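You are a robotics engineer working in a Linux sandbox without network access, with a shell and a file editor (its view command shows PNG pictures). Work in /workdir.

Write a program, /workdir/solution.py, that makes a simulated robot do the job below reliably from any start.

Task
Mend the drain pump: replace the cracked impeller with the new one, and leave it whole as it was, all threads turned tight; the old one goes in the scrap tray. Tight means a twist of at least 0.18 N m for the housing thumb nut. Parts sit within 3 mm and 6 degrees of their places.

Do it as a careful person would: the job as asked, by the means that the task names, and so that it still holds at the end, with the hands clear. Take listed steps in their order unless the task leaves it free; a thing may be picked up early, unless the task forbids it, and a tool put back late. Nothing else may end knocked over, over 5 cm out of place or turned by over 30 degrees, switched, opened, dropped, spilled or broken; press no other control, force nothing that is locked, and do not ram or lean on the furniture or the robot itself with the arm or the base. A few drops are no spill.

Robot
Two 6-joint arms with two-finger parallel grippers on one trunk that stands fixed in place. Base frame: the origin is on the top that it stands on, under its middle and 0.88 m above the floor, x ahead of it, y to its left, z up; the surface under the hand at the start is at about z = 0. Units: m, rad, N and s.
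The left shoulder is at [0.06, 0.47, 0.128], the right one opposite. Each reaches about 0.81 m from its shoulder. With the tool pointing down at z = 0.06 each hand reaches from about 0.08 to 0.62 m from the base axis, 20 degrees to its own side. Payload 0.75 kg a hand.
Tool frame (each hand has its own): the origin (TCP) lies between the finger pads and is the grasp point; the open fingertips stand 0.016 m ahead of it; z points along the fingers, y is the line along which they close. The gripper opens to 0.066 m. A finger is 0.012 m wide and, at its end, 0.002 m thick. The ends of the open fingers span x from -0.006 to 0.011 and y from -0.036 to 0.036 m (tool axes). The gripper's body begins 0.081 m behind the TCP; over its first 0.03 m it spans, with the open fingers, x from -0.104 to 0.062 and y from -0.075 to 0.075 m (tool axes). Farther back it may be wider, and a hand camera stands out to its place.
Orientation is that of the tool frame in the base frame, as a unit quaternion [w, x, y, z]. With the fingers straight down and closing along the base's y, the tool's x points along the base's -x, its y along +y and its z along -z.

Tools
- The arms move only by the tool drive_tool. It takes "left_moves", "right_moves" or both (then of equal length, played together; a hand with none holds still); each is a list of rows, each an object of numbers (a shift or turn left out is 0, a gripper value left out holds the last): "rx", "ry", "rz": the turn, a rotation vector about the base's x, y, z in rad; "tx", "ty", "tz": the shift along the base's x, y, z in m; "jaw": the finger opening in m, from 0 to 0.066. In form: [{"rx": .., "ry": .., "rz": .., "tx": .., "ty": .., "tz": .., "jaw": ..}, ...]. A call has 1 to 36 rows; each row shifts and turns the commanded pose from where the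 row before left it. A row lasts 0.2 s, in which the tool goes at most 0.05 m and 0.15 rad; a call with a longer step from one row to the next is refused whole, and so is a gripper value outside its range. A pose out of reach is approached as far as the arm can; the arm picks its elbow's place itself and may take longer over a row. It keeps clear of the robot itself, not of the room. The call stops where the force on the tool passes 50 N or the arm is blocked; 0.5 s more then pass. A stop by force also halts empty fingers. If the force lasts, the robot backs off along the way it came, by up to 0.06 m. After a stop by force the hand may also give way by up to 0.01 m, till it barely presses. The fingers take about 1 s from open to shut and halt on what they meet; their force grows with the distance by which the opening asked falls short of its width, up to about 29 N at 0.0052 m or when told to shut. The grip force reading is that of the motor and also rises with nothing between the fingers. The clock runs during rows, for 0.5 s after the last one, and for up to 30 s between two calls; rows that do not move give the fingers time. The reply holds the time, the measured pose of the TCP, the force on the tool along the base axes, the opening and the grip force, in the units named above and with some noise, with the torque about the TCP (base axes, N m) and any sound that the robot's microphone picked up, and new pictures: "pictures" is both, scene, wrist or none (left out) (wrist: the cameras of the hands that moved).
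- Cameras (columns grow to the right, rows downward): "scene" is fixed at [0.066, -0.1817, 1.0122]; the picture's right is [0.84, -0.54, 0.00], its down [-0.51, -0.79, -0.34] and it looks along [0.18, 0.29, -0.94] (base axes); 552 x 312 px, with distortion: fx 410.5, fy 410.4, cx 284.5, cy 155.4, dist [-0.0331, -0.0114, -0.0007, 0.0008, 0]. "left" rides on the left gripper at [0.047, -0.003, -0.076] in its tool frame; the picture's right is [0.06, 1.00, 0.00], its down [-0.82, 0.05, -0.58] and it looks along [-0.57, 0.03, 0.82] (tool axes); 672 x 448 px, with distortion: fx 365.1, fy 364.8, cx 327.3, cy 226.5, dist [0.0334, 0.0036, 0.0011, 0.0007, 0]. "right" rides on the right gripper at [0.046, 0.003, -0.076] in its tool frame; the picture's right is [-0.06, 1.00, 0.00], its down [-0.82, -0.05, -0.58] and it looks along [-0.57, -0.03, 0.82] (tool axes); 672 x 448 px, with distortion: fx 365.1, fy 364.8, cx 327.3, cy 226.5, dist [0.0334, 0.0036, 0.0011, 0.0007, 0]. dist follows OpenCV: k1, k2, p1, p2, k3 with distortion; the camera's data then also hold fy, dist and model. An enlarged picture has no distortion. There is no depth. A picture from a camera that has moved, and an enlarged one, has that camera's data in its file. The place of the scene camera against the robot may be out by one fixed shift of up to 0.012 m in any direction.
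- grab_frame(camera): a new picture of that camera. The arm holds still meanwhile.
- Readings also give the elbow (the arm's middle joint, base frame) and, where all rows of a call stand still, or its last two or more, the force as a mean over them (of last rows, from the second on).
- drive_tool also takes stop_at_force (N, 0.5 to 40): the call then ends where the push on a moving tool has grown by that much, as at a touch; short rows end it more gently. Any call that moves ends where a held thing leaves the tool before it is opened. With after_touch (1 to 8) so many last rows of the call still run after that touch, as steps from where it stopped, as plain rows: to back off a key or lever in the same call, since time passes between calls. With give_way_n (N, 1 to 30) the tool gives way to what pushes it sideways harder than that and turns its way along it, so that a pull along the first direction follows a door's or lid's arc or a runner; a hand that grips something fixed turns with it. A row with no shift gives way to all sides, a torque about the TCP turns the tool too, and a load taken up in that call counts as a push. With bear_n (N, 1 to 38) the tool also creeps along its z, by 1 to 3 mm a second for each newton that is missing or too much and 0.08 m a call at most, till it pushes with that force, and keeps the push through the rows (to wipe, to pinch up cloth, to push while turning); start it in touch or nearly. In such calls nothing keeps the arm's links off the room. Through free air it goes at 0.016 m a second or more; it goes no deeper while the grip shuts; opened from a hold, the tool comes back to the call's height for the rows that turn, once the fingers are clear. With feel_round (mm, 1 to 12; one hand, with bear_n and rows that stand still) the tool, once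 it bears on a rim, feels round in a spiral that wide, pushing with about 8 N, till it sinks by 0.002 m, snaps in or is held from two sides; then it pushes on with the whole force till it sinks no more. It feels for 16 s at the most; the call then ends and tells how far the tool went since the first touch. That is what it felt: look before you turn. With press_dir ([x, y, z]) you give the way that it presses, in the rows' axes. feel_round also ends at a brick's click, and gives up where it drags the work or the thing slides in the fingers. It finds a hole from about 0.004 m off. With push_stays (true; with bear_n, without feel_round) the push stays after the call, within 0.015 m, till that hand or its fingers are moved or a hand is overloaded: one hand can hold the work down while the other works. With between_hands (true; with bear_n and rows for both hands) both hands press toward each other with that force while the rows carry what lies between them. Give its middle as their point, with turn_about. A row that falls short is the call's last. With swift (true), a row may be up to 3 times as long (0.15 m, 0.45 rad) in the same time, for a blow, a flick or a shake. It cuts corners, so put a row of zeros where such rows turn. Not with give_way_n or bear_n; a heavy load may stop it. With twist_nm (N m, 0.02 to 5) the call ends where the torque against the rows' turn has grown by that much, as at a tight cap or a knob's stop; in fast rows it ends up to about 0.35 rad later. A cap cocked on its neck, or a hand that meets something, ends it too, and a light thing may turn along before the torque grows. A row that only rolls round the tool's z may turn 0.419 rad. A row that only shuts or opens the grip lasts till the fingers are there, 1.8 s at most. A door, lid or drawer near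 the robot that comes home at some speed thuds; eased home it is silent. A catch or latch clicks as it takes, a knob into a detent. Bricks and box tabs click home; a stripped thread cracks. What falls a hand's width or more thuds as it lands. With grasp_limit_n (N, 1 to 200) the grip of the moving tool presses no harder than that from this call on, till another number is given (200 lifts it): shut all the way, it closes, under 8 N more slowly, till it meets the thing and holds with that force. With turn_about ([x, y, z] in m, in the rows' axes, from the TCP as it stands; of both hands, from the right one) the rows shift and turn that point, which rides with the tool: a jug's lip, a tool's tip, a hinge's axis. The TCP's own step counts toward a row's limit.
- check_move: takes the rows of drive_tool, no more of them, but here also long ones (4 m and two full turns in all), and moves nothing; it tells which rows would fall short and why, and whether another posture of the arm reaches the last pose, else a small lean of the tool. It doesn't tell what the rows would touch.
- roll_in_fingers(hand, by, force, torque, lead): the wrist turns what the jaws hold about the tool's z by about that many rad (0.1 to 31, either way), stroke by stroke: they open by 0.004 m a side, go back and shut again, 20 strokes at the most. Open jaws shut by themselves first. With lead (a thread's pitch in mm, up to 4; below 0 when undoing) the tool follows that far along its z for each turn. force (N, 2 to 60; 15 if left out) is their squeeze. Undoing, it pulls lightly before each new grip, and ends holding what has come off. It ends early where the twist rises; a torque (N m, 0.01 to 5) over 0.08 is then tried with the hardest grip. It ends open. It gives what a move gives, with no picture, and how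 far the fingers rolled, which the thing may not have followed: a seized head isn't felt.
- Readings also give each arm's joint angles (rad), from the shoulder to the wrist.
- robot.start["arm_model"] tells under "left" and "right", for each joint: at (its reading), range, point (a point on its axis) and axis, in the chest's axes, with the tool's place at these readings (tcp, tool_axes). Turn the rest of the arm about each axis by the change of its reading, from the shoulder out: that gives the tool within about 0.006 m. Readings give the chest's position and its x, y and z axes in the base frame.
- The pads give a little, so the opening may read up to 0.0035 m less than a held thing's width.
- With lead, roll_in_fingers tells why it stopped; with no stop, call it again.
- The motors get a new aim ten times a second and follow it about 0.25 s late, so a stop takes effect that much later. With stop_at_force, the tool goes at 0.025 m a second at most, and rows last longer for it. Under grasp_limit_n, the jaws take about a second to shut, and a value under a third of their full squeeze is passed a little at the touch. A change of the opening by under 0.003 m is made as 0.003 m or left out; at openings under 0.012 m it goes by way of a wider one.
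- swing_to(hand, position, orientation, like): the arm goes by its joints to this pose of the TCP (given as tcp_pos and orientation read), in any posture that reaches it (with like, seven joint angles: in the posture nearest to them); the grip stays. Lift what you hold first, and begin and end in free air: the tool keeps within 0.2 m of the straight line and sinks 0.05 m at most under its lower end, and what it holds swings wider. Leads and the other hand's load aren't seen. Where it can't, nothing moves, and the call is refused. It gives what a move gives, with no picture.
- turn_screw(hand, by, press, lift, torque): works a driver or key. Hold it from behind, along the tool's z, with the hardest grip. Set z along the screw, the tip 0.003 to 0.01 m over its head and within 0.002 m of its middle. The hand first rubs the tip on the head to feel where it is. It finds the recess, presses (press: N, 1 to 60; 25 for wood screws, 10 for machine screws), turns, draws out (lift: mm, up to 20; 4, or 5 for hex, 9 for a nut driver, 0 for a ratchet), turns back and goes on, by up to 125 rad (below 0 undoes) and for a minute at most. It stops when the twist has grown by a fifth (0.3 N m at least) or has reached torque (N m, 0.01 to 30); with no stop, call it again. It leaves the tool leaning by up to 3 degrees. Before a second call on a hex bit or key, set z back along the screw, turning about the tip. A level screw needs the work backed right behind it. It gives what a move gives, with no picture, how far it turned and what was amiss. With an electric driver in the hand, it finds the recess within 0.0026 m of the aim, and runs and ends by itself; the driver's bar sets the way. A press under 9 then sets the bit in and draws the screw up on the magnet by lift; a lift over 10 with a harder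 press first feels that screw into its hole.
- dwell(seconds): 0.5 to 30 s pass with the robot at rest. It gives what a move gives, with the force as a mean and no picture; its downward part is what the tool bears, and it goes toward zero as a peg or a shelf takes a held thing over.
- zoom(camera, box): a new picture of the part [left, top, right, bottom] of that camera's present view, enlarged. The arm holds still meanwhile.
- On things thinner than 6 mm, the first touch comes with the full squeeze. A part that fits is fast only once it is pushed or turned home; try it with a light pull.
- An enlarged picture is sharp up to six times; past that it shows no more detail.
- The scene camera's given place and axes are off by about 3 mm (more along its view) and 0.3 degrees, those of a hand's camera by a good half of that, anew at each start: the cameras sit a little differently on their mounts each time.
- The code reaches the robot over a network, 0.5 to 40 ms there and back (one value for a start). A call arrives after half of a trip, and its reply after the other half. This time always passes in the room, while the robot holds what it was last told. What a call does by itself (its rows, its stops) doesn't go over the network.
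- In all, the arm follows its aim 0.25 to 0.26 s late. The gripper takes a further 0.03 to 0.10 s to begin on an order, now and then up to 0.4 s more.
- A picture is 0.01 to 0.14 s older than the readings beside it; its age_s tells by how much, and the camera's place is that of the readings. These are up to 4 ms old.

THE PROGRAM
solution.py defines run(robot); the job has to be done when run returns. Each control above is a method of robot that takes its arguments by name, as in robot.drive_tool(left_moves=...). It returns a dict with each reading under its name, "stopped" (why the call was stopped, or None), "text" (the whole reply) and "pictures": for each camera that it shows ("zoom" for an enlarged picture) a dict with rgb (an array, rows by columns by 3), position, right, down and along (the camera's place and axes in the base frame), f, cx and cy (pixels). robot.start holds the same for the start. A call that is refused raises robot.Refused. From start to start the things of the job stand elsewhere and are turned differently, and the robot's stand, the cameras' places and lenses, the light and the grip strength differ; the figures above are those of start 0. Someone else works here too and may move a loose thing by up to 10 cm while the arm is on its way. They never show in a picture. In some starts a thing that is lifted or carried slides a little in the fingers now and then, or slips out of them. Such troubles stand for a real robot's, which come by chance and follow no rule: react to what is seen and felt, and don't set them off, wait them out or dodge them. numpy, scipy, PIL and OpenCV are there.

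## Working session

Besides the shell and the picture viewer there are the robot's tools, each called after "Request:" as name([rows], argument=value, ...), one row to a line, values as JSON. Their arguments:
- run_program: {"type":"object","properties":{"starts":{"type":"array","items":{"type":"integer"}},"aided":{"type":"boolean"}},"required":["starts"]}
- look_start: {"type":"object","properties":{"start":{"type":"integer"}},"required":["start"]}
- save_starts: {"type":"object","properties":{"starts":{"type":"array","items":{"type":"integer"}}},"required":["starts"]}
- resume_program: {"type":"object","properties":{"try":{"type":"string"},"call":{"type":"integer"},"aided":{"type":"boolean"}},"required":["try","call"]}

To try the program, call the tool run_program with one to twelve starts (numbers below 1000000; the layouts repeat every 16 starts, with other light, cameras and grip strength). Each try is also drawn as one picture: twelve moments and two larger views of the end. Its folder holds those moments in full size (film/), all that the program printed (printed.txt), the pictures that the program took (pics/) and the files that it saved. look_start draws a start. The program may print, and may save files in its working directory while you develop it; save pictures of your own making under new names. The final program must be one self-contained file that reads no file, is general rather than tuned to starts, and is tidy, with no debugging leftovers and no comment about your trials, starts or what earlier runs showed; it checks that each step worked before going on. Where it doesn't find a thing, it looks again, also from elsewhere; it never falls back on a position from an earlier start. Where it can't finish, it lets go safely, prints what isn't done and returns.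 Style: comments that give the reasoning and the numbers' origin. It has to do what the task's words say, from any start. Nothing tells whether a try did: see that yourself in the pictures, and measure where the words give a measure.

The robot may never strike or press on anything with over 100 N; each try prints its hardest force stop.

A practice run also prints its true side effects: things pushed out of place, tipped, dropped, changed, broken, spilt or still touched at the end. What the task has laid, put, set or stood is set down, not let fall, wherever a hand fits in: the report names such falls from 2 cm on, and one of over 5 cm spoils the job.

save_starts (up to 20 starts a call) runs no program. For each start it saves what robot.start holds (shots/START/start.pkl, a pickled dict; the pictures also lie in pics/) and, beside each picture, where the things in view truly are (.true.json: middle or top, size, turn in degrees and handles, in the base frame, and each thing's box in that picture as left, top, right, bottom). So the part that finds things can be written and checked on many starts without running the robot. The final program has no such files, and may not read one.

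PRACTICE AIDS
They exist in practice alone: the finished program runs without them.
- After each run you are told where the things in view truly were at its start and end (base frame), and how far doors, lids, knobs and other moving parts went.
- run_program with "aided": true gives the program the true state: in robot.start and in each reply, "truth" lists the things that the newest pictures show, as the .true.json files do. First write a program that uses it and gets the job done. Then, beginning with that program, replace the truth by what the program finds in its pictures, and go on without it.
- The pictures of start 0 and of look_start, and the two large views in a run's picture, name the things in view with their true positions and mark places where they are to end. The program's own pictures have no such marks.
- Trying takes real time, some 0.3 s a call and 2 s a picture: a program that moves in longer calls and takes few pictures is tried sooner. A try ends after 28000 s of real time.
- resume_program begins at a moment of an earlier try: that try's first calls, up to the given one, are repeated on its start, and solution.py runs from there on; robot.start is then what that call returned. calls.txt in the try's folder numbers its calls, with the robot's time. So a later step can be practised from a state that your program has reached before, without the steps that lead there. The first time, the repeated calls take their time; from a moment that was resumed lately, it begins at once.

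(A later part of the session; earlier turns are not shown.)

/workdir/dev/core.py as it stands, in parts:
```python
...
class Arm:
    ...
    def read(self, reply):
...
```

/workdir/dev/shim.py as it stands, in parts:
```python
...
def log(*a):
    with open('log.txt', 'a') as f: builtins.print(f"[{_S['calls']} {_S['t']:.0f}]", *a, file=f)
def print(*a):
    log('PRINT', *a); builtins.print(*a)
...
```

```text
truly, at the start (base frame, m): pump housing middle [0.196, 0.082, 0.118], turned -90.0 degrees; new impeller middle [0.326, 0.091, 0.016], turned -139.0 degrees; housing thumb nut middle [0.216, 0.128, 0.101], turned -90.0 degrees; housing thumb nut middle [0.216, 0.034, 0.101], turned -90.0 degrees; drainer scrap top [0.23, -0.079, 0.009], turned -90.0 degrees; ticket printer switch middle [0.437, -0.492, 0.07], turned to 40.0 degrees (shut 0.0, open 40.0); drain pump motor middle [0.216, 0.081, 0.057], turned -90.0 degrees; print key middle [0.479, -0.45, 0.091], slid to -0.0 (shut 0.0, open 0.003); order card middle [0.426, 0.06, 0.534], turned 180.0 degrees; drain pump work board middle [0.301, 0.041, -0.001], turned -90.0 degrees; wash card middle [0.337, -0.499, -0.007], turned -98.0 degrees; ticket printer lid middle [0.554, -0.451, 0.094], turned to -0.0 degrees (shut 0.0, open 100.0); drain pump leaflet middle [0.572, 0.209, 0.125], turned -90.0 degrees; sponge middle [0.434, -0.059, 0.549]; peg tray middle [0.582, 0.087, 0.548], turned -90.0 degrees; folded tea towel middle [0.514, -0.23, 0.541], turned -90.0 degrees
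truly, at the end (base frame, m): pump housing middle [0.193, -0.251, 0.024], turned -80.0 degrees; new impeller middle [0.216, 0.082, 0.105], turned 149.0 degrees; housing thumb nut middle [0.282, 0.326, 0.0], turned -104.0 degrees; housing thumb nut middle [0.297, -0.214, 0.0], turned -179.0 degrees; cracked impeller middle [0.232, -0.079, 0.02], turned -62.0 degrees; drainer scrap top [0.23, -0.079, 0.009], turned -90.0 degrees; ticket printer switch middle [0.437, -0.492, 0.07], turned to 40.0 degrees (shut 0.0, open 40.0); print key middle [0.479, -0.45, 0.091], slid to -0.0 (shut 0.0, open 0.003); wash card middle [0.337, -0.499, -0.007], turned -98.0 degrees; wash card middle [0.207, -0.508, -0.007], turned -175.0 degrees; ticket printer lid middle [0.554, -0.451, 0.094], turned to -0.0 degrees (shut 0.0, open 100.0); ticket roll middle [0.555, -0.451, 0.056], turned 90.0 degrees; token counter switch middle [0.464, -0.203, 0.022], turned to -0.0 degrees (shut 0.0, open 40.0); counter zero key middle [0.471, -0.168, 0.026], slid to -0.0 (shut 0.0, open 0.003); sealer time dial middle [0.511, 0.549, 0.02], turned to 120.0 degrees (shut 0.0, open 180.0); drain pump motor middle [0.216, 0.082, 0.057], turned -90.0 degrees
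truly, parts that move: ticket printer switch turns from 0 (shut) to 40 (open) degrees: 40 at the start, 40 to 40 on the way, 40 at the end; print key slides from 0 (shut) to 3 (open) mm: -0 at the start, -0 to -0 on the way, -0 at the end; ticket printer lid turns from 0 (shut) to 100 (open) degrees: -0 at the start, -0 to -0 on the way, -0 at the end; token counter switch turns from 0 (shut) to 40 (open) degrees: -0 at the start, -0 to -0 on the way, -0 at the end; counter zero key slides from 0 (shut) to 3 (open) mm: -0 at the start, -0 to -0 on the way, -0 at the end; token counter weighing pan slides from -2 (shut) to 24 (open) mm: 0 at the start, 0 to 0 on the way, 0 at the end; sealer time dial turns from 0 (shut) to 180 (open) degrees: 120 at the start, 120 to 120 on the way, 120 at the end
Setback: the pump is not clearly seen.
Setback: the hand does not get to its place.
Setback: the housing is not where it was.
Setback: the housing is not clearly seen in the fingers.
Setback: the pump is not clearly seen.
Setback: the pump is not clearly seen.
Given up: the pump is not clearly seen. Not done: put on the housing; fasten the left thumb nut; fasten the right thumb nut; check the tray for the cracked impeller

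start 21: the program ran to its end; ended at 2316 s after 1984 calls; force stops 0; side effects: none; picture: runs/025_start21/film.png
truly, at the start (base frame, m): pump housing middle [0.255, 0.011, 0.118], turned -92.0 degrees; new impeller middle [0.414, 0.139, 0.016], turned 135.0 degrees; housing thumb nut middle [0.277, 0.057, 0.101], turned -92.0 degrees; housing thumb nut middle [0.274, -0.037, 0.101], turned -92.0 degrees; cracked impeller middle [0.275, 0.01, 0.105], turned -92.0 degrees; drainer scrap top [0.285, -0.15, 0.009], turned -92.0 degrees; scrap tray middle [0.285, -0.15, 0.017], turned -92.0 degrees; drain pump motor middle [0.275, 0.01, 0.057], turned -92.0 degrees; drain pump work board middle [0.359, -0.032, -0.001], turned -92.0 degrees; drain pump leaflet middle [0.638, 0.122, 0.125], turned -93.0 degrees; counter zero key middle [0.524, -0.246, 0.026], slid to -0.0 (shut 0.0, open 0.003); token counter switch middle [0.516, -0.281, 0.022], turned to -0.0 degrees (shut 0.0, open 40.0); token counter weighing pan middle [0.603, -0.23, 0.078], slid to 0.0 (shut -0.002, open 0.024); folded tea towel middle [0.565, -0.309, 0.541], turned -91.0 degrees
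truly, at the end (base frame, m): pump housing middle [0.254, 0.012, 0.118], turned -93.0 degrees; housing thumb nut middle [0.278, 0.057, 0.101], turned 119.0 degrees; housing thumb nut middle [0.273, -0.037, 0.101], turned 117.0 degrees; cracked impeller middle [0.289, -0.15, 0.02], turned -121.0 degrees; drainer scrap top [0.285, -0.15, 0.009], turned -92.0 degrees; wash card middle [0.251, -0.579, -0.007], turned -177.0 degrees; scrap tray middle [0.285, -0.15, 0.017], turned -92.0 degrees; print key middle [0.525, -0.528, 0.091], slid to -0.0 (shut 0.0, open 0.003); wash card middle [0.382, -0.573, -0.007], turned -100.0 degrees; token counter switch middle [0.516, -0.281, 0.022], turned to -0.0 degrees (shut 0.0, open 40.0); counter zero key middle [0.524, -0.246, 0.026], slid to -0.0 (shut 0.0, open 0.003); weighing tray middle [0.291, 0.67, -0.001], turned -92.0 degrees; sealer time dial middle [0.581, 0.471, 0.02], turned to 60.0 degrees (shut 0.0, open 180.0); ticket printer lid middle [0.6, -0.53, 0.094], turned to -0.0 degrees (shut 0.0, open 100.0); token counter weighing pan middle [0.603, -0.23, 0.078], slid to 0.0 (shut -0.002, open 0.024); ticket roll middle [0.601, -0.53, 0.056], turned 88.0 degrees
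truly, parts that move: counter zero key slides from 0 (shut) to 3 (open) mm: -0 at the start, -0 to -0 on the way, -0 at the end; token counter switch turns from 0 (shut) to 40 (open) degrees: -0 at the start, -0 to -0 on the way, -0 at the end; token counter weighing pan slides from -2 (shut) to 24 (open) mm: 0 at the start, 0 to 0 on the way, 0 at the end; ticket printer lid turns from 0 (shut) to 100 (open) degrees: -0 at the start, -0 to -0 on the way, -0 at the end; sealer time dial turns from 0 (shut) to 180 (open) degrees: 60 at the start, 60 to 60 on the way, 60 at the end; print key slides from 0 (shut) to 3 (open) mm: -0 at the start, -0 to -0 on the way, -0 at the end; sealer arm turns from 0 (shut) to 20 (open) degrees: -0 at the start, -0 to -0 on the way, -0 at the end; ticket printer switch turns from 0 (shut) to 40 (open) degrees: 40 at the start, 40 to 40 on the way, 40 at the end
Setback: the left thumb nut does not get tight.
Setback: the left thumb nut does not get tight.
The left thumb nut is down to 0.3 mm and took 0.37 N m.
The right thumb nut is down to 0.1 mm and took 0.34 N m.
The pump is mended.

start 22: the program ran to its end; ended at 1281 s after 742 calls; force stops 0; side effects: none; picture: runs/025_start22/film.png
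truly, at the start (base frame, m): pump housing middle [0.253, 0.039, 0.118], turned -87.0 degrees; new impeller middle [0.425, 0.195, 0.017], turned -103.0 degrees; housing thumb nut middle [0.271, 0.087, 0.101], turned -87.0 degrees; housing thumb nut middle [0.275, -0.007, 0.101], turned -87.0 degrees; cracked impeller middle [0.273, 0.04, 0.106], turned -87.0 degrees; drainer scrap top [0.296, -0.119, 0.009], turned -87.0 degrees; drain pump motor middle [0.273, 0.04, 0.057], turned -87.0 degrees; scrap tray middle [0.296, -0.119, 0.018], turned -87.0 degrees; drain pump work board middle [0.36, 0.004, -0.001], turned -87.0 degrees; order card middle [0.484, 0.031, 0.535], turned -177.0 degrees; sponge middle [0.501, -0.105, 0.549]; bag of socks middle [0.58, 0.209, 0.542]; counter zero key middle [0.542, -0.194, 0.026], slid to -0.0 (shut 0.0, open 0.003); token counter switch middle [0.537, -0.23, 0.022], turned to -0.0 degrees (shut 0.0, open 40.0); token counter weighing pan middle [0.619, -0.172, 0.078], slid to 0.0 (shut -0.002, open 0.024); ink pad middle [0.646, -0.073, 0.541], turned -87.0 degrees
truly, at the end (base frame, m): pump housing middle [0.252, 0.039, 0.118], turned -87.0 degrees; new impeller middle [0.273, 0.04, 0.106], turned -147.0 degrees; housing thumb nut middle [0.271, 0.087, 0.101], turned -174.0 degrees; housing thumb nut middle [0.275, -0.007, 0.101], turned -175.0 degrees; cracked impeller middle [0.306, -0.117, 0.021], turned -117.0 degrees; drainer scrap top [0.296, -0.119, 0.009], turned -87.0 degrees; wash card middle [0.298, -0.549, -0.006], turned -172.0 degrees; wash card middle [0.428, -0.533, -0.006], turned -95.0 degrees; ticket printer switch middle [0.527, -0.52, 0.071], turned to 40.0 degrees (shut 0.0, open 40.0); print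 key middle [0.567, -0.476, 0.092], slid to -0.0 (shut 0.0, open 0.003); scrap tray middle [0.296, -0.119, 0.018], turned -87.0 degrees; token counter switch middle [0.537, -0.23, 0.022], turned to -0.0 degrees (shut 0.0, open 40.0); sealer time dial middle [0.54, 0.524, 0.02], turned to 60.0 degrees (shut 0.0, open 180.0); counter zero key middle [0.542, -0.194, 0.026], slid to -0.0 (shut 0.0, open 0.003); ticket printer lid middle [0.642, -0.472, 0.094], turned to -0.0 degrees (shut 0.0, open 100.0); weighing tray middle [0.234, 0.699, -0.001], turned -87.0 degrees
truly, parts that move: counter zero key slides from 0 (shut) to 3 (open) mm: -0 at the start, -0 to -0 on the way, -0 at the end; token counter switch turns from 0 (shut) to 40 (open) degrees: -0 at the start, -0 to -0 on the way, -0 at the end; token counter weighing pan slides from -2 (shut) to 24 (open) mm: 0 at the start, 0 to 0 on the way, 0 at the end; ticket printer switch turns from 0 (shut) to 40 (open) degrees: 40 at the start, 40 to 40 on the way, 40 at the end; print key slides from 0 (shut) to 3 (open) mm: -0 at the start, -0 to -0 on the way, -0 at the end; ticket printer lid turns from 0 (shut) to 100 (open) degrees: -0 at the start, -0 to -0 on the way, -0 at the end; sealer time dial turns from 0 (shut) to 180 (open) degrees: 60 at the start, 60 to 60 on the way, 60 at the end
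The left thumb nut is down to 0.5 mm and took 0.33 N m.
Setback: the right thumb nut does not run down its thread.
The right thumb nut is down to 0.1 mm and took 0.32 N m.
The pump is mended.

start 10: the program ran to its end; ended at 1580 s after 995 calls; force stops 1, the hardest at 50 N; side effects: none; picture: runs/025_start10/film.png
truly, at the start (base frame, m): pump housing middle [0.211, 0.053, 0.122], turned -88.0 degrees; new impeller middle [0.272, 0.214, 0.017], turned -141.0 degrees; housing thumb nut middle [0.23, 0.1, 0.105], turned -88.0 degrees; housing thumb nut middle [0.233, 0.006, 0.105], turned -88.0 degrees; cracked impeller middle [0.231, 0.053, 0.11], turned -88.0 degrees; drainer scrap top [0.251, -0.106, 0.013], turned -88.0 degrees; scrap tray middle [0.251, -0.106, 0.022], turned -88.0 degrees; drain pump motor middle [0.231, 0.053, 0.061], turned -88.0 degrees; sponge middle [0.447, -0.059, 0.553]; order card middle [0.442, 0.04, 0.538], turned -178.0 degrees; drain pump work board middle [0.317, 0.016, 0.003], turned -88.0 degrees; counter zero key middle [0.495, -0.187, 0.03], slid to -0.0 (shut 0.0, open 0.003); drain pump leaflet middle [0.588, 0.233, 0.13], turned -88.0 degrees; token counter switch middle [0.489, -0.222, 0.026], turned to -0.0 degrees (shut 0.0, open 40.0); token counter weighing pan middle [0.573, -0.166, 0.082], slid to 0.0 (shut -0.002, open 0.024); ink pad middle [0.601, -0.059, 0.545], turned -88.0 degrees
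truly, at the end (base frame, m): pump housing middle [0.257, 0.031, 0.122], turned 80.0 degrees; housing thumb nut middle [0.229, -0.012, 0.105], turned 50.0 degrees; housing thumb nut middle [0.186, -0.271, 0.004], turned 95.0 degrees; cracked impeller middle [0.254, -0.108, 0.025], turned -121.0 degrees; drainer scrap top [0.25, -0.11, 0.013], turned -89.0 degrees; ticket printer switch middle [0.473, -0.512, 0.075], turned to 40.0 degrees (shut 0.0, open 40.0); wash card middle [0.374, -0.523, -0.002], turned -96.0 degrees; wash card middle [0.244, -0.537, -0.002], turned -173.0 degrees; print key middle [0.514, -0.468, 0.095], slid to -0.0 (shut 0.0, open 0.003); token counter switch middle [0.489, -0.222, 0.026], turned to -0.0 degrees (shut 0.0, open 40.0); ticket printer lid middle [0.589, -0.466, 0.098], turned to -0.0 degrees (shut 0.0, open 100.0); counter zero key middle [0.495, -0.187, 0.03], slid to -0.0 (shut 0.0, open 0.003); ticket roll middle [0.59, -0.466, 0.061], turned 92.0 degrees; scrap tray middle [0.25, -0.11, 0.022], turned -89.0 degrees; sealer time dial middle [0.508, 0.532, 0.024], turned to 180.0 degrees (shut 0.0, open 180.0); drain pump leaflet middle [0.588, 0.233, 0.13], turned -88.0 degrees
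truly, parts that move: counter zero key slides from 0 (shut) to 3 (open) mm: -0 at the start, -0 to -0 on the way, -0 at the end; token counter switch turns from 0 (shut) to 40 (open) degrees: -0 at the start, -0 to -0 on the way, -0 at the end; token counter weighing pan slides from -2 (shut) to 24 (open) mm: 0 at the start, 0 to 0 on the way, 0 at the end; ticket printer lid turns from 0 (shut) to 100 (open) degrees: -0 at the start, -0 to -0 on the way, -0 at the end; sealer arm turns from 0 (shut) to 20 (open) degrees: -0 at the start, -0 to -0 on the way, -0 at the end; ticket printer switch turns from 0 (shut) to 40 (open) degrees: 40 at the start, 40 to 40 on the way, 40 at the end; sealer time dial turns from 0 (shut) to 180 (open) degrees: 180 at the start, 180 to 180 on the way, 180 at the end; print key slides from 0 (shut) to 3 (open) mm: -0 at the start, -0 to -0 on the way, -0 at the end
Setback: the right thumb nut slipped out.
Setback: the pump is not clearly seen.
Setback: the housing is not where it was.
The left thumb nut is down to 0.6 mm and took 0.51 N m.
Setback: the hand does not get to its place.
Setback: a stop (stopped in row 6 (right hand): the force on the tool passed its limit at 50 N (the readings are from after the stop); the commanded pose is now the measured one).
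Given up: no hand can carry the right thumb nut from where it is. Not done: fasten the right thumb nut; check the tray for the cracked impeller

start 27: the program ran to its end; ended at 1406 s after 776 calls; force stops 0; side effects: none; picture: runs/025_start27/film.png
truly, at the start (base frame, m): pump housing middle [0.236, 0.051, 0.116], turned -85.0 degrees; new impeller middle [0.323, 0.2, 0.015], turned 55.0 degrees; housing thumb nut middle [0.253, 0.1, 0.099], turned -85.0 degrees; housing thumb nut middle [0.26, 0.006, 0.099], turned -85.0 degrees; cracked impeller middle [0.257, 0.053, 0.104], turned -85.0 degrees; drainer scrap top [0.248, -0.093, 0.007], turned -2.0 degrees; scrap tray middle [0.248, -0.093, 0.016], turned -2.0 degrees; drain pump motor middle [0.257, 0.053, 0.055], turned -85.0 degrees; drain pump work board middle [0.345, 0.02, -0.003], turned -85.0 degrees; order card middle [0.468, 0.05, 0.533], turned -175.0 degrees; sponge middle [0.491, -0.082, 0.548]; bag of socks middle [0.562, 0.233, 0.539]; drain pump leaflet middle [0.6, 0.211, 0.124], turned -85.0 degrees; counter zero key middle [0.532, -0.174, 0.024], slid to -0.0 (shut 0.0, open 0.003); token counter switch middle [0.528, -0.209, 0.021], turned to -0.0 degrees (shut 0.0, open 40.0); token counter weighing pan middle [0.609, -0.15, 0.077], slid to 0.0 (shut -0.002, open 0.024)
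truly, at the end (base frame, m): pump housing middle [0.237, 0.051, 0.116], turned -86.0 degrees; housing thumb nut middle [0.253, 0.1, 0.099], turned -136.0 degrees; housing thumb nut middle [0.26, 0.006, 0.099], turned 122.0 degrees; cracked impeller middle [0.255, -0.092, 0.019], turned -112.0 degrees; drainer scrap top [0.248, -0.093, 0.007], turned -2.0 degrees; wash card middle [0.298, -0.536, -0.008], turned -170.0 degrees; wash card middle [0.427, -0.515, -0.008], turned -93.0 degrees; ticket printer switch middle [0.526, -0.499, 0.069], turned to 40.0 degrees (shut 0.0, open 40.0); print key middle [0.565, -0.454, 0.09], slid to -0.0 (shut 0.0, open 0.003); large coin middle [0.489, -0.41, 0.536], turned -62.0 degrees; large coin middle [0.498, -0.444, 0.536], turned -68.0 degrees; scrap tray middle [0.248, -0.093, 0.016], turned -2.0 degrees; token counter switch middle [0.528, -0.209, 0.021], turned to -0.0 degrees (shut 0.0, open 40.0); large coin middle [0.523, -0.406, 0.536], turned -90.0 degrees; large coin middle [0.506, -0.474, 0.536], turned 20.0 degrees; coin dish middle [0.522, -0.474, 0.537], turned -75.0 degrees
truly, parts that move: counter zero key slides from 0 (shut) to 3 (open) mm: -0 at the start, -0 to -0 on the way, -0 at the end; token counter switch turns from 0 (shut) to 40 (open) degrees: -0 at the start, -0 to -0 on the way, -0 at the end; token counter weighing pan slides from -2 (shut) to 24 (open) mm: 0 at the start, 0 to 0 on the way, 0 at the end; ticket printer switch turns from 0 (shut) to 40 (open) degrees: 40 at the start, 40 to 40 on the way, 40 at the end; print key slides from 0 (shut) to 3 (open) mm: -0 at the start, -0 to -0 on the way, -0 at the end; ticket printer lid turns from 0 (shut) to 100 (open) degrees: -0 at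 the start, -0 to -0 on the way, -0 at the end; sealer time dial turns from 0 (shut) to 180 (open) degrees: 120 at the start, 120 to 120 on the way, 120 at the end
The left thumb nut is down to -0.0 mm and took 0.40 N m.
The right thumb nut is down to 1.0 mm and took 0.45 N m.
The pump is mended.

start 28: the program ran to its end; ended at 1313 s after 739 calls; force stops 0; side effects: none; picture: runs/025_start28/film.png
truly, at the start (base frame, m): pump housing middle [0.248, 0.046, 0.118], turned -94.0 degrees; new impeller middle [0.444, 0.207, 0.004], turned 71.0 degrees; housing thumb nut middle [0.272, 0.091, 0.101], turned -94.0 degrees; housing thumb nut middle [0.265, -0.002, 0.101], turned -94.0 degrees; cracked impeller middle [0.268, 0.044, 0.106], turned -94.0 degrees; drainer scrap top [0.271, -0.116, 0.009], turned -94.0 degrees; drain pump motor middle [0.268, 0.044, 0.057], turned -94.0 degrees; scrap tray middle [0.271, -0.116, 0.017], turned -94.0 degrees; drain pump work board middle [0.35, -0.002, -0.001], turned -94.0 degrees; counter zero key middle [0.506, -0.222, 0.026], slid to -0.0 (shut 0.0, open 0.003); drain pump leaflet middle [0.634, 0.139, 0.126], turned -93.0 degrees; token counter switch middle [0.496, -0.256, 0.022], turned to -0.0 degrees (shut 0.0, open 40.0); token counter weighing pan middle [0.585, -0.21, 0.078], slid to 0.0 (shut -0.002, open 0.024); folded tea towel middle [0.545, -0.287, 0.541], turned -93.0 degrees; folded tea towel middle [0.545, -0.286, 0.558], turned -96.0 degrees
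truly, at the end (base frame, m): pump housing middle [0.247, 0.046, 0.118], turned -94.0 degrees; housing thumb nut middle [0.272, 0.091, 0.101], turned -112.0 degrees; housing thumb nut middle [0.265, -0.002, 0.101], turned 69.0 degrees; cracked impeller middle [0.274, -0.117, 0.02], turned -122.0 degrees; drainer scrap top [0.271, -0.116, 0.009], turned -94.0 degrees; print key middle [0.496, -0.504, 0.091], slid to -0.0 (shut 0.0, open 0.003); wash card middle [0.22, -0.544, -0.006], turned -179.0 degrees; wash card middle [0.35, -0.543, -0.006], turned -102.0 degrees; token counter switch middle [0.496, -0.256, 0.022], turned to -0.0 degrees (shut 0.0, open 40.0); ticket printer lid middle [0.571, -0.509, 0.094], turned to -0.0 degrees (shut 0.0, open 100.0); scrap tray middle [0.271, -0.116, 0.017], turned -94.0 degrees; counter zero key middle [0.506, -0.222, 0.026], slid to -0.0 (shut 0.0, open 0.003); ticket roll middle [0.571, -0.509, 0.056], turned 86.0 degrees; token counter weighing pan middle [0.585, -0.21, 0.078], slid to 0.0 (shut -0.002, open 0.024); drain pump motor middle [0.268, 0.044, 0.057], turned -94.0 degrees; sealer time dial middle [0.593, 0.492, 0.02], turned to 60.0 degrees (shut 0.0, open 180.0)
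truly, parts that move: counter zero key slides from 0 (shut) to 3 (open) mm: -0 at the start, -0 to -0 on the way, -0 at the end; token counter switch turns from 0 (shut) to 40 (open) degrees: -0 at the start, -0 to -0 on the way, -0 at the end; token counter weighing pan slides from -2 (shut) to 24 (open) mm: 0 at the start, 0 to 0 on the way, 0 at the end; ticket printer lid turns from 0 (shut) to 100 (open) degrees: -0 at the start, -0 to -0 on the way, -0 at the end; sealer time dial turns from 0 (shut) to 180 (open) degrees: 60 at the start, 60 to 60 on the way, 60 at the end; ticket printer switch turns from 0 (shut) to 40 (open) degrees: 40 at the start, 40 to 40 on the way, 40 at the end; print key slides from 0 (shut) to 3 (open) mm: -0 at the start, -0 to -0 on the way, -0 at the end; sealer arm turns from 0 (shut) to 20 (open) degrees: -0 at the start, -0 to -0 on the way, -0 at the end
Setback: the housing is not where it was.
The left thumb nut is down to 0.7 mm and took 0.53 N m.
The right thumb nut is down to 0.2 mm and took 0.51 N m.
The pump is mended.

start 29: the program ran to its end; ended at 1384 s after 722 calls; force stops 0; side effects: none; picture: runs/025_start29/film.png
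truly, at the start (base frame, m): pump housing middle [0.229, 0.024, 0.121], turned -95.0 degrees; new impeller middle [0.385, 0.152, 0.019], turned 73.0 degrees; housing thumb nut middle [0.253, 0.069, 0.103], turned -95.0 degrees; housing thumb nut middle [0.245, -0.025, 0.103], turned -95.0 degrees; cracked impeller middle [0.249, 0.022, 0.108], turned -95.0 degrees; drainer scrap top [0.251, -0.139, 0.012], turned -95.0 degrees; drain pump motor middle [0.249, 0.022, 0.06], turned -95.0 degrees; scrap tray middle [0.251, -0.139, 0.02], turned -95.0 degrees; order card middle [0.457, -0.015, 0.537], turned 175.0 degrees; drain pump work board middle [0.33, -0.025, 0.002], turned -95.0 degrees; bag of socks middle [0.576, 0.149, 0.545]; counter zero key middle [0.484, -0.246, 0.029], slid to -0.0 (shut 0.0, open 0.003); token counter weighing pan middle [0.564, -0.235, 0.081], slid to 0.0 (shut -0.002, open 0.024); drain pump leaflet middle [0.62, 0.13, 0.128], turned -96.0 degrees; token counter switch middle [0.474, -0.281, 0.025], turned to -0.0 degrees (shut 0.0, open 40.0); face towel middle [0.588, 0.393, 0.539], its own corners [[0.458, 0.553, 0.538], [0.429, 0.283, 0.538], [0.702, 0.245, 0.538], [0.732, 0.515, 0.538]], 100% lying open
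truly, at the end (base frame, m): pump housing middle [0.229, 0.023, 0.12], turned -95.0 degrees; housing thumb nut middle [0.253, 0.069, 0.103], turned -145.0 degrees; housing thumb nut middle [0.245, -0.025, 0.103], turned -146.0 degrees; cracked impeller middle [0.252, -0.136, 0.023], turned -126.0 degrees; drainer scrap top [0.251, -0.139, 0.012], turned -95.0 degrees; print key middle [0.471, -0.528, 0.094], slid to -0.0 (shut 0.0, open 0.003); ticket printer switch middle [0.426, -0.567, 0.073], turned to 40.0 degrees (shut 0.0, open 40.0); wash card middle [0.326, -0.566, -0.004], turned -103.0 degrees; wash card middle [0.195, -0.566, -0.004], turned -180.0 degrees; token counter switch middle [0.474, -0.281, 0.025], turned to -0.0 degrees (shut 0.0, open 40.0); scrap tray middle [0.251, -0.139, 0.02], turned -95.0 degrees; counter zero key middle [0.484, -0.246, 0.029], slid to -0.0 (shut 0.0, open 0.003); ticket printer lid middle [0.546, -0.534, 0.096], turned to -0.0 degrees (shut 0.0, open 100.0); ticket roll middle [0.547, -0.534, 0.059], turned 85.0 degrees; token counter weighing pan middle [0.564, -0.235, 0.081], slid to 0.0 (shut -0.002, open 0.024); sealer time dial middle [0.578, 0.466, 0.023], turned to 120.0 degrees (shut 0.0, open 180.0)
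truly, parts that move: counter zero key slides from 0 (shut) to 3 (open) mm: -0 at the start, -0 to -0 on the way, -0 at the end; token counter weighing pan slides from -2 (shut) to 24 (open) mm: 0 at the start, 0 to 0 on the way, 0 at the end; token counter switch turns from 0 (shut) to 40 (open) degrees: -0 at the start, -0 to -0 on the way, -0 at the end; print key slides from 0 (shut) to 3 (open) mm: -0 at the start, -0 to -0 on the way, -0 at the end; ticket printer switch turns from 0 (shut) to 40 (open) degrees: 40 at the start, 40 to 40 on the way, 40 at the end; ticket printer lid turns from 0 (shut) to 100 (open) degrees: -0 at the start, -0 to -0 on the way, -0 at the end; sealer time dial turns from 0 (shut) to 180 (open) degrees: 120 at the start, 120 to 120 on the way, 120 at the end
The left thumb nut is down to -0.4 mm and took 0.38 N m.
The right thumb nut is down to 1.1 mm and took 0.37 N m.
The pump is mended.

start 30: the program ran to its end; ended at 1441 s after 826 calls; force stops 0; side effects: none; picture: runs/025_start30/film.png
truly, at the start (base frame, m): pump housing middle [0.227, 0.032, 0.121], turned -93.0 degrees; new impeller middle [0.356, -0.007, 0.02], turned 100.0 degrees; housing thumb nut middle [0.25, 0.078, 0.104], turned -93.0 degrees; housing thumb nut middle [0.244, -0.016, 0.104], turned -93.0 degrees; cracked impeller middle [0.247, 0.031, 0.109], turned -93.0 degrees; drainer scrap top [0.252, -0.13, 0.012], turned -93.0 degrees; drain pump motor middle [0.247, 0.031, 0.06], turned -93.0 degrees; scrap tray middle [0.252, -0.13, 0.021], turned -93.0 degrees; drain pump work board middle [0.329, -0.014, 0.002], turned -93.0 degrees; counter zero key middle [0.488, -0.232, 0.029], slid to -0.0 (shut 0.0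, open 0.003); token counter switch middle [0.479, -0.267, 0.025], turned to -0.0 degrees (shut 0.0, open 40.0); token counter weighing pan middle [0.567, -0.219, 0.081], slid to 0.0 (shut -0.002, open 0.024); drain pump leaflet middle [0.609, 0.139, 0.129], turned -93.0 degrees
truly, at the end (base frame, m): pump housing middle [0.227, 0.032, 0.121], turned -95.0 degrees; housing thumb nut middle [0.25, 0.078, 0.104], turned -61.0 degrees; housing thumb nut middle [0.244, -0.016, 0.104], turned 139.0 degrees; cracked impeller middle [0.251, -0.127, 0.024], turned -125.0 degrees; drainer scrap top [0.252, -0.13, 0.012], turned -94.0 degrees; print key middle [0.481, -0.515, 0.094], slid to -0.0 (shut 0.0, open 0.003); wash card middle [0.337, -0.556, -0.003], turned -101.0 degrees; token counter switch middle [0.479, -0.267, 0.025], turned to -0.0 degrees (shut 0.0, open 40.0); wash card middle [0.206, -0.558, -0.003], turned -178.0 degrees; counter zero key middle [0.488, -0.232, 0.029], slid to -0.0 (shut 0.0, open 0.003); scrap tray middle [0.252, -0.13, 0.021], turned -94.0 degrees; ticket printer lid middle [0.556, -0.519, 0.097], turned to -0.0 degrees (shut 0.0, open 100.0); token counter weighing pan middle [0.567, -0.219, 0.081], slid to 0.0 (shut -0.002, open 0.024); ticket roll middle [0.557, -0.519, 0.06], turned 87.0 degrees; sealer time dial middle [0.566, 0.482, 0.023], turned to 120.0 degrees (shut 0.0, open 180.0); weighing tray middle [0.282, 0.69, 0.002], turned -93.0 degrees
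truly, parts that move: counter zero key slides from 0 (shut) to 3 (open) mm: -0 at the start, -0 to -0 on the way, -0 at the end; token counter switch turns from 0 (shut) to 40 (open) degrees: -0 at the start, -0 to -0 on the way, -0 at the end; token counter weighing pan slides from -2 (shut) to 24 (open) mm: 0 at the start, 0 to 0 on the way, 0 at the end; ticket printer lid turns from 0 (shut) to 100 (open) degrees: -0 at the start, -0 to -0 on the way, -0 at the end; sealer time dial turns from 0 (shut) to 180 (open) degrees: 120 at the start, 120 to 120 on the way, 120 at the end; print key slides from 0 (shut) to 3 (open) mm: -0 at the start, -0 to -0 on the way, -0 at the end; sealer arm turns from 0 (shut) to 20 (open) degrees: -0 at the start, -0 to -0 on the way, -0 at the end
The left thumb nut is down to 0.3 mm and took 0.36 N m.
The right thumb nut is down to 0.5 mm and took 0.35 N m.
The pump is mended.

start 31: the program ran to its end; ended at 1314 s after 689 calls; force stops 0; side effects: none; picture: runs/025_start31/film.png
truly, at the start (base frame, m): pump housing middle [0.233, 0.13, 0.117], turned -88.0 degrees; new impeller middle [0.364, 0.206, 0.016], turned -132.0 degrees; housing thumb nut middle [0.251, 0.178, 0.1], turned -88.0 degrees; housing thumb nut middle [0.255, 0.084, 0.1], turned -88.0 degrees; drainer scrap top [0.275, -0.028, 0.008], turned -88.0 degrees; coin dish middle [0.488, -0.398, 0.538], turned -85.0 degrees; large coin middle [0.467, -0.33, 0.537], turned -72.0 degrees; order card middle [0.464, 0.12, 0.533], turned -178.0 degrees; ticket printer switch middle [0.501, -0.431, 0.07], turned to 40.0 degrees (shut 0.0, open 40.0); wash card middle [0.272, -0.459, -0.007], turned -173.0 degrees; bag of socks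 middle [0.565, 0.299, 0.54]; print key middle [0.541, -0.388, 0.09], slid to -0.0 (shut 0.0, open 0.003); wash card middle [0.401, -0.443, -0.007], turned -96.0 degrees; drain pump motor middle [0.253, 0.131, 0.056], turned -88.0 degrees; clothes peg jaw middle [0.569, 0.154, 0.541], turned to -0.0 degrees (shut 0.0, open 16.0); clothes peg middle [0.576, 0.15, 0.541], turned -91.0 degrees
truly, at the end (base frame, m): pump housing middle [0.232, 0.13, 0.117], turned -88.0 degrees; housing thumb nut middle [0.251, 0.178, 0.1], turned -175.0 degrees; housing thumb nut middle [0.254, 0.084, 0.1], turned -135.0 degrees; cracked impeller middle [0.275, -0.031, 0.02], turned -57.0 degrees; drainer scrap top [0.274, -0.028, 0.008], turned -88.0 degrees; wash card middle [0.272, -0.459, -0.007], turned -173.0 degrees; wash card middle [0.401, -0.443, -0.007], turned -96.0 degrees; ticket printer switch middle [0.501, -0.431, 0.07], turned to 40.0 degrees (shut 0.0, open 40.0); print key middle [0.541, -0.388, 0.09], slid to -0.0 (shut 0.0, open 0.003); drain pump motor middle [0.253, 0.131, 0.056], turned -88.0 degrees; large coin middle [0.467, -0.33, 0.537], turned -72.0 degrees; coin dish middle [0.488, -0.398, 0.538], turned -85.0 degrees; ticket printer lid middle [0.616, -0.385, 0.093], turned to -0.0 degrees (shut 0.0, open 100.0); drain pump work board middle [0.34, 0.095, -0.002], turned -88.0 degrees; drain pump leaflet middle [0.602, 0.275, 0.125], turned -88.0 degrees; ticket roll middle [0.617, -0.385, 0.056], turned 92.0 degrees
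truly, parts that move: ticket printer switch turns from 0 (shut) to 40 (open) degrees: 40 at the start, 40 to 40 on the way, 40 at the end; print key slides from 0 (shut) to 3 (open) mm: -0 at the start, -0 to -0 on the way, -0 at the end; clothes peg jaw turns from 0 (shut) to 16 (open) degrees: -0 at the start, -0 to -0 on the way, -0 at the end; ticket printer lid turns from 0 (shut) to 100 (open) degrees: -0 at the start, -0 to -0 on the way, -0 at the end; token counter switch turns from 0 (shut) to 40 (open) degrees: -0 at the start, -0 to -0 on the way, -0 at the end; counter zero key slides from 0 (shut) to 3 (open) mm: -0 at the start, -0 to -0 on the way, -0 at the end; token counter weighing pan slides from -2 (shut) to 24 (open) mm: 0 at the start, 0 to 0 on the way, 0 at the end; sealer time dial turns from 0 (shut) to 180 (open) degrees: 120 at the start, 120 to 120 on the way, 120 at the end
The left thumb nut is down to 0.3 mm and took 0.36 N m.
The right thumb nut is down to 0.3 mm and took 0.33 N m.
The pump is mended.
```

```bash
cd /workdir; cp -r src src_025; cat > lg.sh <<'E'
#!/bin/bash
# lg.sh run from to [pattern]
awk -F'[][ ]' -v a=$2 -v b=$3 '$2>=a && $2<=b' /workdir/runs/$1/log.txt | grep -E "${4:-.}" | sed -e "s/ | dq.*//" -e "s/ [0-9.]*s$//" -e "s/  */ /g" -e "s/housing thumb //g" | cut -c1-${5:-170}
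E
chmod +x lg.sh; grep -E "PRINT Setb" runs/025*/log.txt | cut -c10-110; ./lg.sh 025_start17 0 9999 "##|PRINT" | grep -v -E "gap|torque|hold" | head -50
```

```text
start10/log.txt:[205 479] PRINT Setback: the right thumb nut slipped out.
start10/log.txt:[508 878] PRINT Setback: the pump is not clearly seen.
start10/log.txt:[537 924] PRINT Setback: the housing is not where it was.
start10/log.txt:[939 1474] PRINT Setback: the hand does not get to its place.
start10/log.txt:[943 1479] PRINT Setback: a stop (stopped in row 6 (right hand): the force on the too
start16/log.txt:[508 839] PRINT Setback: the left thumb nut is not where it was.
start16/log.txt:[1234 1708] PRINT Setback: the right thumb nut does not get tight.
start16/log.txt:[1515 1937] PRINT Setback: a stop (stopped in row 1 (right hand): the held thing left
start16/log.txt:[1664 2060] PRINT Setback: a stop (stopped in row 1 (right hand): the held thing left
start17/log.txt:[154 318] PRINT Setback: the left thumb nut slipped out.
start17/log.txt:[489 824] PRINT Setback: the housing slipped out.
start19/log.txt:[86 154] PRINT Setback: the left thumb nut does not come loose.
start20/log.txt:[464 793] PRINT Setback: the pump is not clearly seen.
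start20/log.txt:[564 903] PRINT Setback: the hand does not get to its place.
start20/log.txt:[579 924] PRINT Setback: the housing is not where it was.
start20/log.txt:[607 961] PRINT Setback: the housing is not clearly seen in the fingers.
start20/log.txt:[639 998] PRINT Setback: the pump is not clearly seen.
start20/log.txt:[687 1079] PRINT Setback: the pump is not clearly seen.
start21/log.txt:[975 1353] PRINT Setback: the left thumb nut does not get tight.
start21/log.txt:[1428 1720] PRINT Setback: the left thumb nut does not get tight.
start22/log.txt:[656 1124] PRINT Setback: the right thumb nut does not run down its thread.
start28/log.txt:[401 733] PRINT Setback: the housing is not where it was.
[0 0] ## CHECKPOINT 0 survey pump
[6 16] ## found pump [259.7 66.7 85.1] yaw 176.1 tilt 2.9 [('pump housing', [0.237, 0.058, 0.12], -92.0, 0), ('drain pump motor', [0.258, 0.057, 0.059], -92.0, 0)]
[47 73] ## found scrap tray [270.4 -96.5 3.2] yaw -1.6 tilt 0.7 [('scrap tray', [0.266, -0.103, 0.02], -92.0, 0)]
[60 95] ## found new impeller [456. 193.3 5.5] yaw -18.1 tilt 0.6 [('new impeller', [0.454, 0.19, 0.019], 131.0, 0), ('cracked impeller', [0.258, 0.057, 0.108], -92.0, 0)
[60 95] ## CHECKPOINT 1 take_off left thumb nut
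[129 283] ## plan left thumb nut right [259. 17. 121.] yaw 88 lean 0 | [ 181. -227. 26.] yaw 68 lean 0 |
[140 297] ## grip left thumb nut 0.0238
[153 316] ## STOPPED stopped in row 3 (right hand): the held thing left the tool; the commanded pose is now the measured one
[154 318] PRINT Setback: the left thumb nut slipped out.
[163 329] ## found left thumb nut [ 176. -225.4 -8.3] yaw -5.7 tilt 0.4 [('nut', [0.26, 0.104, 0.103], -92.0, 0), ('nut', [0.173, -0.231, 0.002], -134.0, 0)]
[163 329] ## CHECKPOINT 2 take_off right thumb nut
[236 537] ## plan right thumb nut left [262. 105. 121.] yaw -92 lean 0 | [268. 343. 26.] yaw -32 lean 0 |
[245 549] ## grip right thumb nut 0.0235
[265 575] ## lower True [ 0.5 -0.2 -20.8] [0. 0.1 0.2] 23.2
[269 579] ## CHECKPOINT 3 take_off housing
[276 590] ## plan housing left [258. 60. 144.] yaw -164 lean 0 | [392. 309. 62.] yaw -164 lean 0 |
[287 605] ## grip housing 0.0304
[312 636] ## lower True [ -1.5 1.2 -20.5] [ 0.4 0.6 -0.1] 12.3
[316 640] ## CHECKPOINT 4 scrap cracked impeller
[324 656] ## found scrap tray [269. -98.3 3.8] yaw -1.7 tilt 0.4 [('scrap tray', [0.266, -0.103, 0.02], -92.0, 0)]
[324 656] ## plan cracked impeller right [260. 54. 123.] yaw -92 lean 15 | [275. -94. 39.] yaw 38 lean 15 |
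[351 682] ## grip cracked impeller 0.0119
[354 687] ## heard: pop
[371 709] ## lower True [ 0.1 -0.1 -29.8] [ 0.2 -0.3 -0. ] 11.0
[375 713] ## CHECKPOINT 5 put_on new impeller
[375 713] ## plan new impeller left [458. 191. 38.] yaw -38 lean 1 | [261. 64. 125.] yaw 88 lean 0 |
[387 730] ## grip new impeller 0.0119
[416 758] ## lower True [ 0.2 -0.6 -8.8] [-0.4 -0.8 0. ] 7.6
[430 768] ## lower True [-0.2 1.5 -8.9] [-0.2 -0.6 0. ] 8.8
[454 784] ## lower False [-0.1 -0.1 -0.2] [-1.1 -0.9 0.2] 2.6
[461 791] ## heard: snap
[461 791] ## lower True [-1.5 0.2 -5.7] [0.4 0.4 0.3] 11.4
[469 796] ## CHECKPOINT 6 put_on housing
[469 796] ## plan housing left [394. 308. 52.] yaw -172 lean 0 | [258. 60. 144.] yaw -164 lean 0 |
[482 815] ## grip housing 0.0307
[488 823] ## STOPPED stopped in row 5 (left hand): the held thing left the tool; the commanded pose is now the measured one
[489 824] PRINT Setback: the housing slipped out.
[497 839] ## found housing [449. 312.6 -6.2] yaw 3.4 tilt 0.4 [('pump housing', [0.431, 0.312, 0.026], -87.0, 0), ('nut', [0.265, 0.343, 0.002], -137.0, 0), ('nut', [0.17
[497 839] ## plan housing left [452. 314. 52.] yaw 21 lean 0 | [258. 60. 144.] yaw -164 lean 0 |
[506 848] ## grip housing 0.0304
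[528 872] ## lower False [ 0.2 -0.2 3. ] [-1.2 -1.3 -0. ] -1.5
[534 877] ## lower True [-1. -0.3 -4.5] [ 0.2 0.2 -0.1] 9.9
[540 882] ## CHECKPOINT 7 fasten left thumb nut
[540 882] ## plan left thumb nut right [ 177. -223. 14.] yaw 64 lean 0 | [259. 17. 115.] yaw 88 lean 0 |
[551 899] ## grip left thumb nut 0.0235
[581 931] ## lower True [ 0.1 0.1 -1.9] [ 0.3 -0.4 0. ] 9.4
[692 1140] PRINT The left thumb nut is down to 0.1 mm and took 0.32 N m.
[692 1140] ## CHECKPOINT 8 fasten right thumb nut
[692 1140] ## plan right thumb nut left [267. 343. 16.] yaw -39 lean 1 | [262. 105. 115.] yaw -92 lean 0 |
[705 1156] ## grip right thumb nut 0.0241
```

```bash
cd /workdir && for s in 16 21 17 19 22 27 28 29 30 31 10; do echo "== $s"; python3 - $s <<'E'
import sys,re
L=open(f'/workdir/runs/025_start{sys.argv[1]}/log.txt').read().splitlines()
n=0;out=[]
for l in L:
    if 'CHECKPOINT' in l: n=0
    if '## torque' in l:
        n+=1; d=eval(l[l.index('[(',5):])
        if n<=3 or sys.argv[1] in('16','21') and n%9==0: print(n,l.split(']')[0][1:], 'idle',round(sum(a for a,b in d[:4])/4,2),' '.join(f'{a*100:.0f}' for a,b in d[4:-1]),'| lag',' '.join(f'{b*10:.0f}' for a,b in d[3:-1]))
E
done; grep -h "## found pump" runs/025*/log.txt | cut -c1-80
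```

```text
== 16
1 643 1103 idle 0.09 13 26 35 31 27 29 16 26 16 14 19 26 30 | lag -2 -2 -10 -10 -11 -11 -12 -8 -11 -8 -6 -9 -7 -12
2 665 1121 idle 0.06 12 31 32 31 26 26 22 22 19 14 21 25 38 | lag -3 -1 -10 -12 -12 -9 -7 -7 -8 -5 -5 -7 -10 -9
3 685 1138 idle 0.06 -2 30 36 31 32 28 26 19 20 17 23 23 33 | lag -2 -3 -8 -9 -9 -12 -11 -11 -6 -8 -11 -7 -12 -12
1 801 1356 idle 0.07 1 12 9 8 9 8 9 8 13 7 10 11 10 | lag 4 1 4 4 4 6 5 6 6 5 4 7 3 4
2 825 1375 idle 0.08 13 9 17 15 21 21 27 23 17 13 22 28 33 | lag 6 2 6 7 5 5 7 6 5 5 5 6 8 8
3 847 1393 idle 0.07 -1 22 27 34 30 30 32 21 21 22 18 18 22 | lag 2 2 10 8 9 8 6 7 7 7 5 4 4 7
9 975 1498 idle 0.08 -4 26 20 19 23 34 36 31 33 28 24 21 17 | lag 2 -0 8 3 4 9 9 8 10 7 5 8 6 6
18 1184 1668 idle 0.07 4 29 25 20 18 17 24 27 26 29 30 24 23 | lag -2 -3 4 4 1 -1 1 3 4 6 4 3 1 3
27 1421 1860 idle 0.08 22 29 28 25 19 21 2 19 22 30 34 29 28 | lag -3 -3 3 -0 5 -2 0 -0 -2 0 2 2 3 2
36 1698 2089 idle 0.07 3 34 29 26 29 24 21 13 11 20 34 39 | lag -4 -7 2 1 -1 0 -0 -2 -4 -3 -3 2 2
45 1909 2263 idle 0.07 11 31 35 34 33 31 28 19 5 14 19 26 29 | lag -6 -7 -1 1 -1 0 -2 0 -3 -5 -3 -5 -2 0
== 21
1 567 1023 idle 0.07 5 17 25 30 31 30 27 28 20 18 18 16 25 | lag 0 1 -3 -7 -5 -9 -5 -6 -5 -4 -2 -3 1 -4
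2 589 1041 idle 0.09 -2 13 24 23 28 28 28 29 23 21 16 14 22 | lag 0 1 -3 -5 -9 -7 -4 -6 -5 -4 -7 -5 -1 -5
3 611 1058 idle 0.06 -7 14 16 29 35 29 29 29 23 19 17 17 16 | lag 0 2 -2 -5 -6 -11 -5 -10 -5 -6 -4 -4 -5 -4
9 735 1160 idle 0.09 18 20 13 19 28 34 33 29 26 25 22 18 14 | lag -3 -1 -5 -3 -2 -2 -4 -5 0 -3 -3 -2 -2 1
18 927 1316 idle 0.07 14 26 24 14 5 14 27 31 32 26 22 23 21 | lag 1 3 -2 -3 1 4 -1 0 -4 -6 -1 1 -1 -0
27 1145 1489 idle 0.07 1 27 23 21 15 14 12 22 30 34 27 26 23 | lag 5 7 0 1 -0 0 2 1 0 1 -1 -0 1 1
36 1340 1649 idle 0.11 13 31 28 22 23 18 14 7 17 29 36 27 28 | lag 9 7 -2 1 1 2 3 3 6 4 4 3 -1 2
45 1549 1834 idle 0.09 3 38 30 24 29 18 19 16 10 18 16 37 30 | lag 10 10 2 4 4 5 5 10 6 10 6 9 3 7
1 1857 2209 idle 0.07 4 30 27 19 21 19 14 15 29 29 37 31 26 | lag 3 3 8 9 6 7 8 7 7 10 13 12 12 11
2 1881 2229 idle 0.1 7 26 25 25 27 22 19 10 22 26 33 30 29 | lag 4 3 11 7 7 6 8 8 7 9 7 10 10 8
3 1903 2246 idle 0.06 4 36 28 29 28 25 22 15 12 22 19 36 31 | lag 5 3 11 8 7 7 5 7 9 4 10 8 11 10
== 17
1 664 1117 idle 0.1 -3 31 32 34 24 30 21 15 22 29 37 40 35 | lag -9 -5 -13 -15 -14 -13 -14 -10 -12 -12 -13 -15 -16 -14
2 674 1126 idle 0.08 1 36 43 | lag -6 -6 -14 -17
3 688 1138 idle 0.08 3 38 41 | lag -9 -7 -16 -13
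1 830 1410 idle 0.09 6 33 26 30 25 25 18 31 38 37 40 | lag -8 -7 -12 -9 -11 -12 -10 -11 -11 -11 -12 -15
2 850 1426 idle 0.08 20 34 29 29 23 23 16 26 32 32 34 32 32 | lag -11 -9 -17 -12 -12 -12 -9 -10 -13 -15 -12 -12 -14 -10
3 870 1443 idle 0.08 6 32 30 32 26 23 20 14 29 34 36 33 34 | lag -9 -8 -17 -12 -13 -15 -14 -10 -11 -10 -14 -14 -12 -13
== 19
1 709 1281 idle -0.09 -11 -12 33 | lag 5 0 0 -14
2 719 1291 idle -0.07 -5 0 33 | lag 1 0 0 -15
1 848 1562 idle 0.08 7 38 34 34 28 26 23 28 37 47 | lag -5 -6 -14 -12 -10 -12 -8 -8 -10 -14 -16
2 861 1574 idle 0.05 22 41 | lag -4 -2 -13
== 22
1 579 1014 idle 0.08 13 27 35 37 39 | lag -5 -5 -13 -14 -14 -15
2 590 1025 idle 0.07 8 40 | lag -3 -3 -13
1 716 1254 idle 0.08 23 34 38 34 34 29 25 16 15 27 32 44 | lag 4 2 9 12 7 10 9 4 6 6 3 8 13
2 729 1265 idle 0.08 18 40 | lag 4 4 10
== 27
1 587 1079 idle 0.09 17 32 33 38 45 | lag -2 -3 -9 -11 -11 -14
2 598 1089 idle 0.06 16 46 | lag -4 -4 -16
1 750 1378 idle 0.09 1 47 | lag 5 2 13
2 761 1388 idle 0.04 -3 49 | lag 2 2 14
== 28
1 587 1054 idle 0.08 7 66 | lag -5 -5 -14
2 596 1062 idle 0.06 12 59 | lag -6 -4 -16
1 711 1284 idle 0.09 13 59 | lag 2 1 16
2 724 1295 idle 0.11 9 62 | lag 6 5 12
== 29
1 552 1067 idle 0.07 -3 20 20 16 26 33 38 37 41 | lag -3 -1 -8 -8 -5 -8 -6 -9 -8 -9
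2 571 1083 idle 0.07 -3 38 38 30 27 25 20 26 32 45 | lag -3 -2 -12 -8 -9 -8 -6 -7 -6 -9 -12
1 698 1358 idle 0.08 3 39 35 36 30 22 16 26 39 48 | lag 1 0 10 9 10 7 3 6 6 9 15
2 707 1366 idle 0.06 13 43 | lag 3 2 11
== 30
1 664 1134 idle 0.08 8 26 30 38 35 33 26 16 15 28 42 | lag -9 -9 -9 -12 -14 -12 -12 -14 -11 -10 -14 -12
2 677 1145 idle 0.06 19 42 | lag -6 -5 -17
1 797 1413 idle 0.08 10 14 26 41 | lag 4 2 6 7 10
2 811 1425 idle 0.08 -2 17 28 38 44 | lag 3 0 7 6 6 11
== 31
1 524 1026 idle 0.09 -4 23 31 38 33 30 30 28 18 31 36 44 | lag -1 -0 -7 -7 -9 -8 -4 -7 -5 -3 -5 -7 -7
2 537 1038 idle 0.07 2 43 | lag -1 2 -9
1 663 1286 idle 0.07 10 17 19 24 31 33 37 40 | lag -1 1 -2 -2 -4 -3 -7 -8 -5
2 674 1296 idle 0.08 20 40 | lag -1 1 -6
== 10
1 719 1291 idle -0.08 4 2 45 | lag 7 8 8 -6
2 729 1300 idle -0.06 -11 -7 45 | lag 13 9 9 -4
[6 17] ## found pump [215.2  48.   89.4] yaw 3.6 tilt 4.7 [('pump housing', [0.2
[532 916] ## found pump [221.5  52.1  93.1] yaw -179.9 tilt 1.2 [('pump housing'
[6 17] ## found pump [241.4  57.4  91.4] yaw 2.1 tilt 3.0 [('pump housing', [0.2
[6 16] ## found pump [259.7  66.7  85.1] yaw 176.1 tilt 2.9 [('pump housing', [0
[6 16] ## found pump [254.1  67.1  88.4] yaw -176.1 tilt 2.1 [('pump housing', [
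[6 16] ## found pump [210.5  91.7  85.9] yaw -0.3 tilt 3.5 [('pump housing', [0.
[487 829] ## found pump [217.8  90.   88.8] yaw 179.2 tilt 0.3 [('pump housing',
[663 1043] ## found pump [217.6  89.4  89.6] yaw 178.8 tilt 0.7 [('pump housing'
[6 17] ## found pump [276.7   6.7  86. ] yaw -1.7 tilt 1.4 [('pump housing', [0.
[6 16] ## found pump [261.1  36.9  84.5] yaw 2.6 tilt 3.9 [('pump housing', [0.2
[6 16] ## found pump [250.3  46.7  84.2] yaw 4.4 tilt 1.6 [('pump housing', [0.2
[6 17] ## found pump [270.8  38.5  86.6] yaw -4.6 tilt 2.8 [('pump housing', [0.
[6 17] ## found pump [254.2  27.5  89. ] yaw -11.2 tilt 2.2 [('pump housing', [0
[6 16] ## found pump [241.4  20.2  88.5] yaw -4.7 tilt 1.4 [('pump housing', [0.
[6 16] ## found pump [257.  137.5  83.6] yaw -0.7 tilt 2.3 [('pump housing', [0.
```

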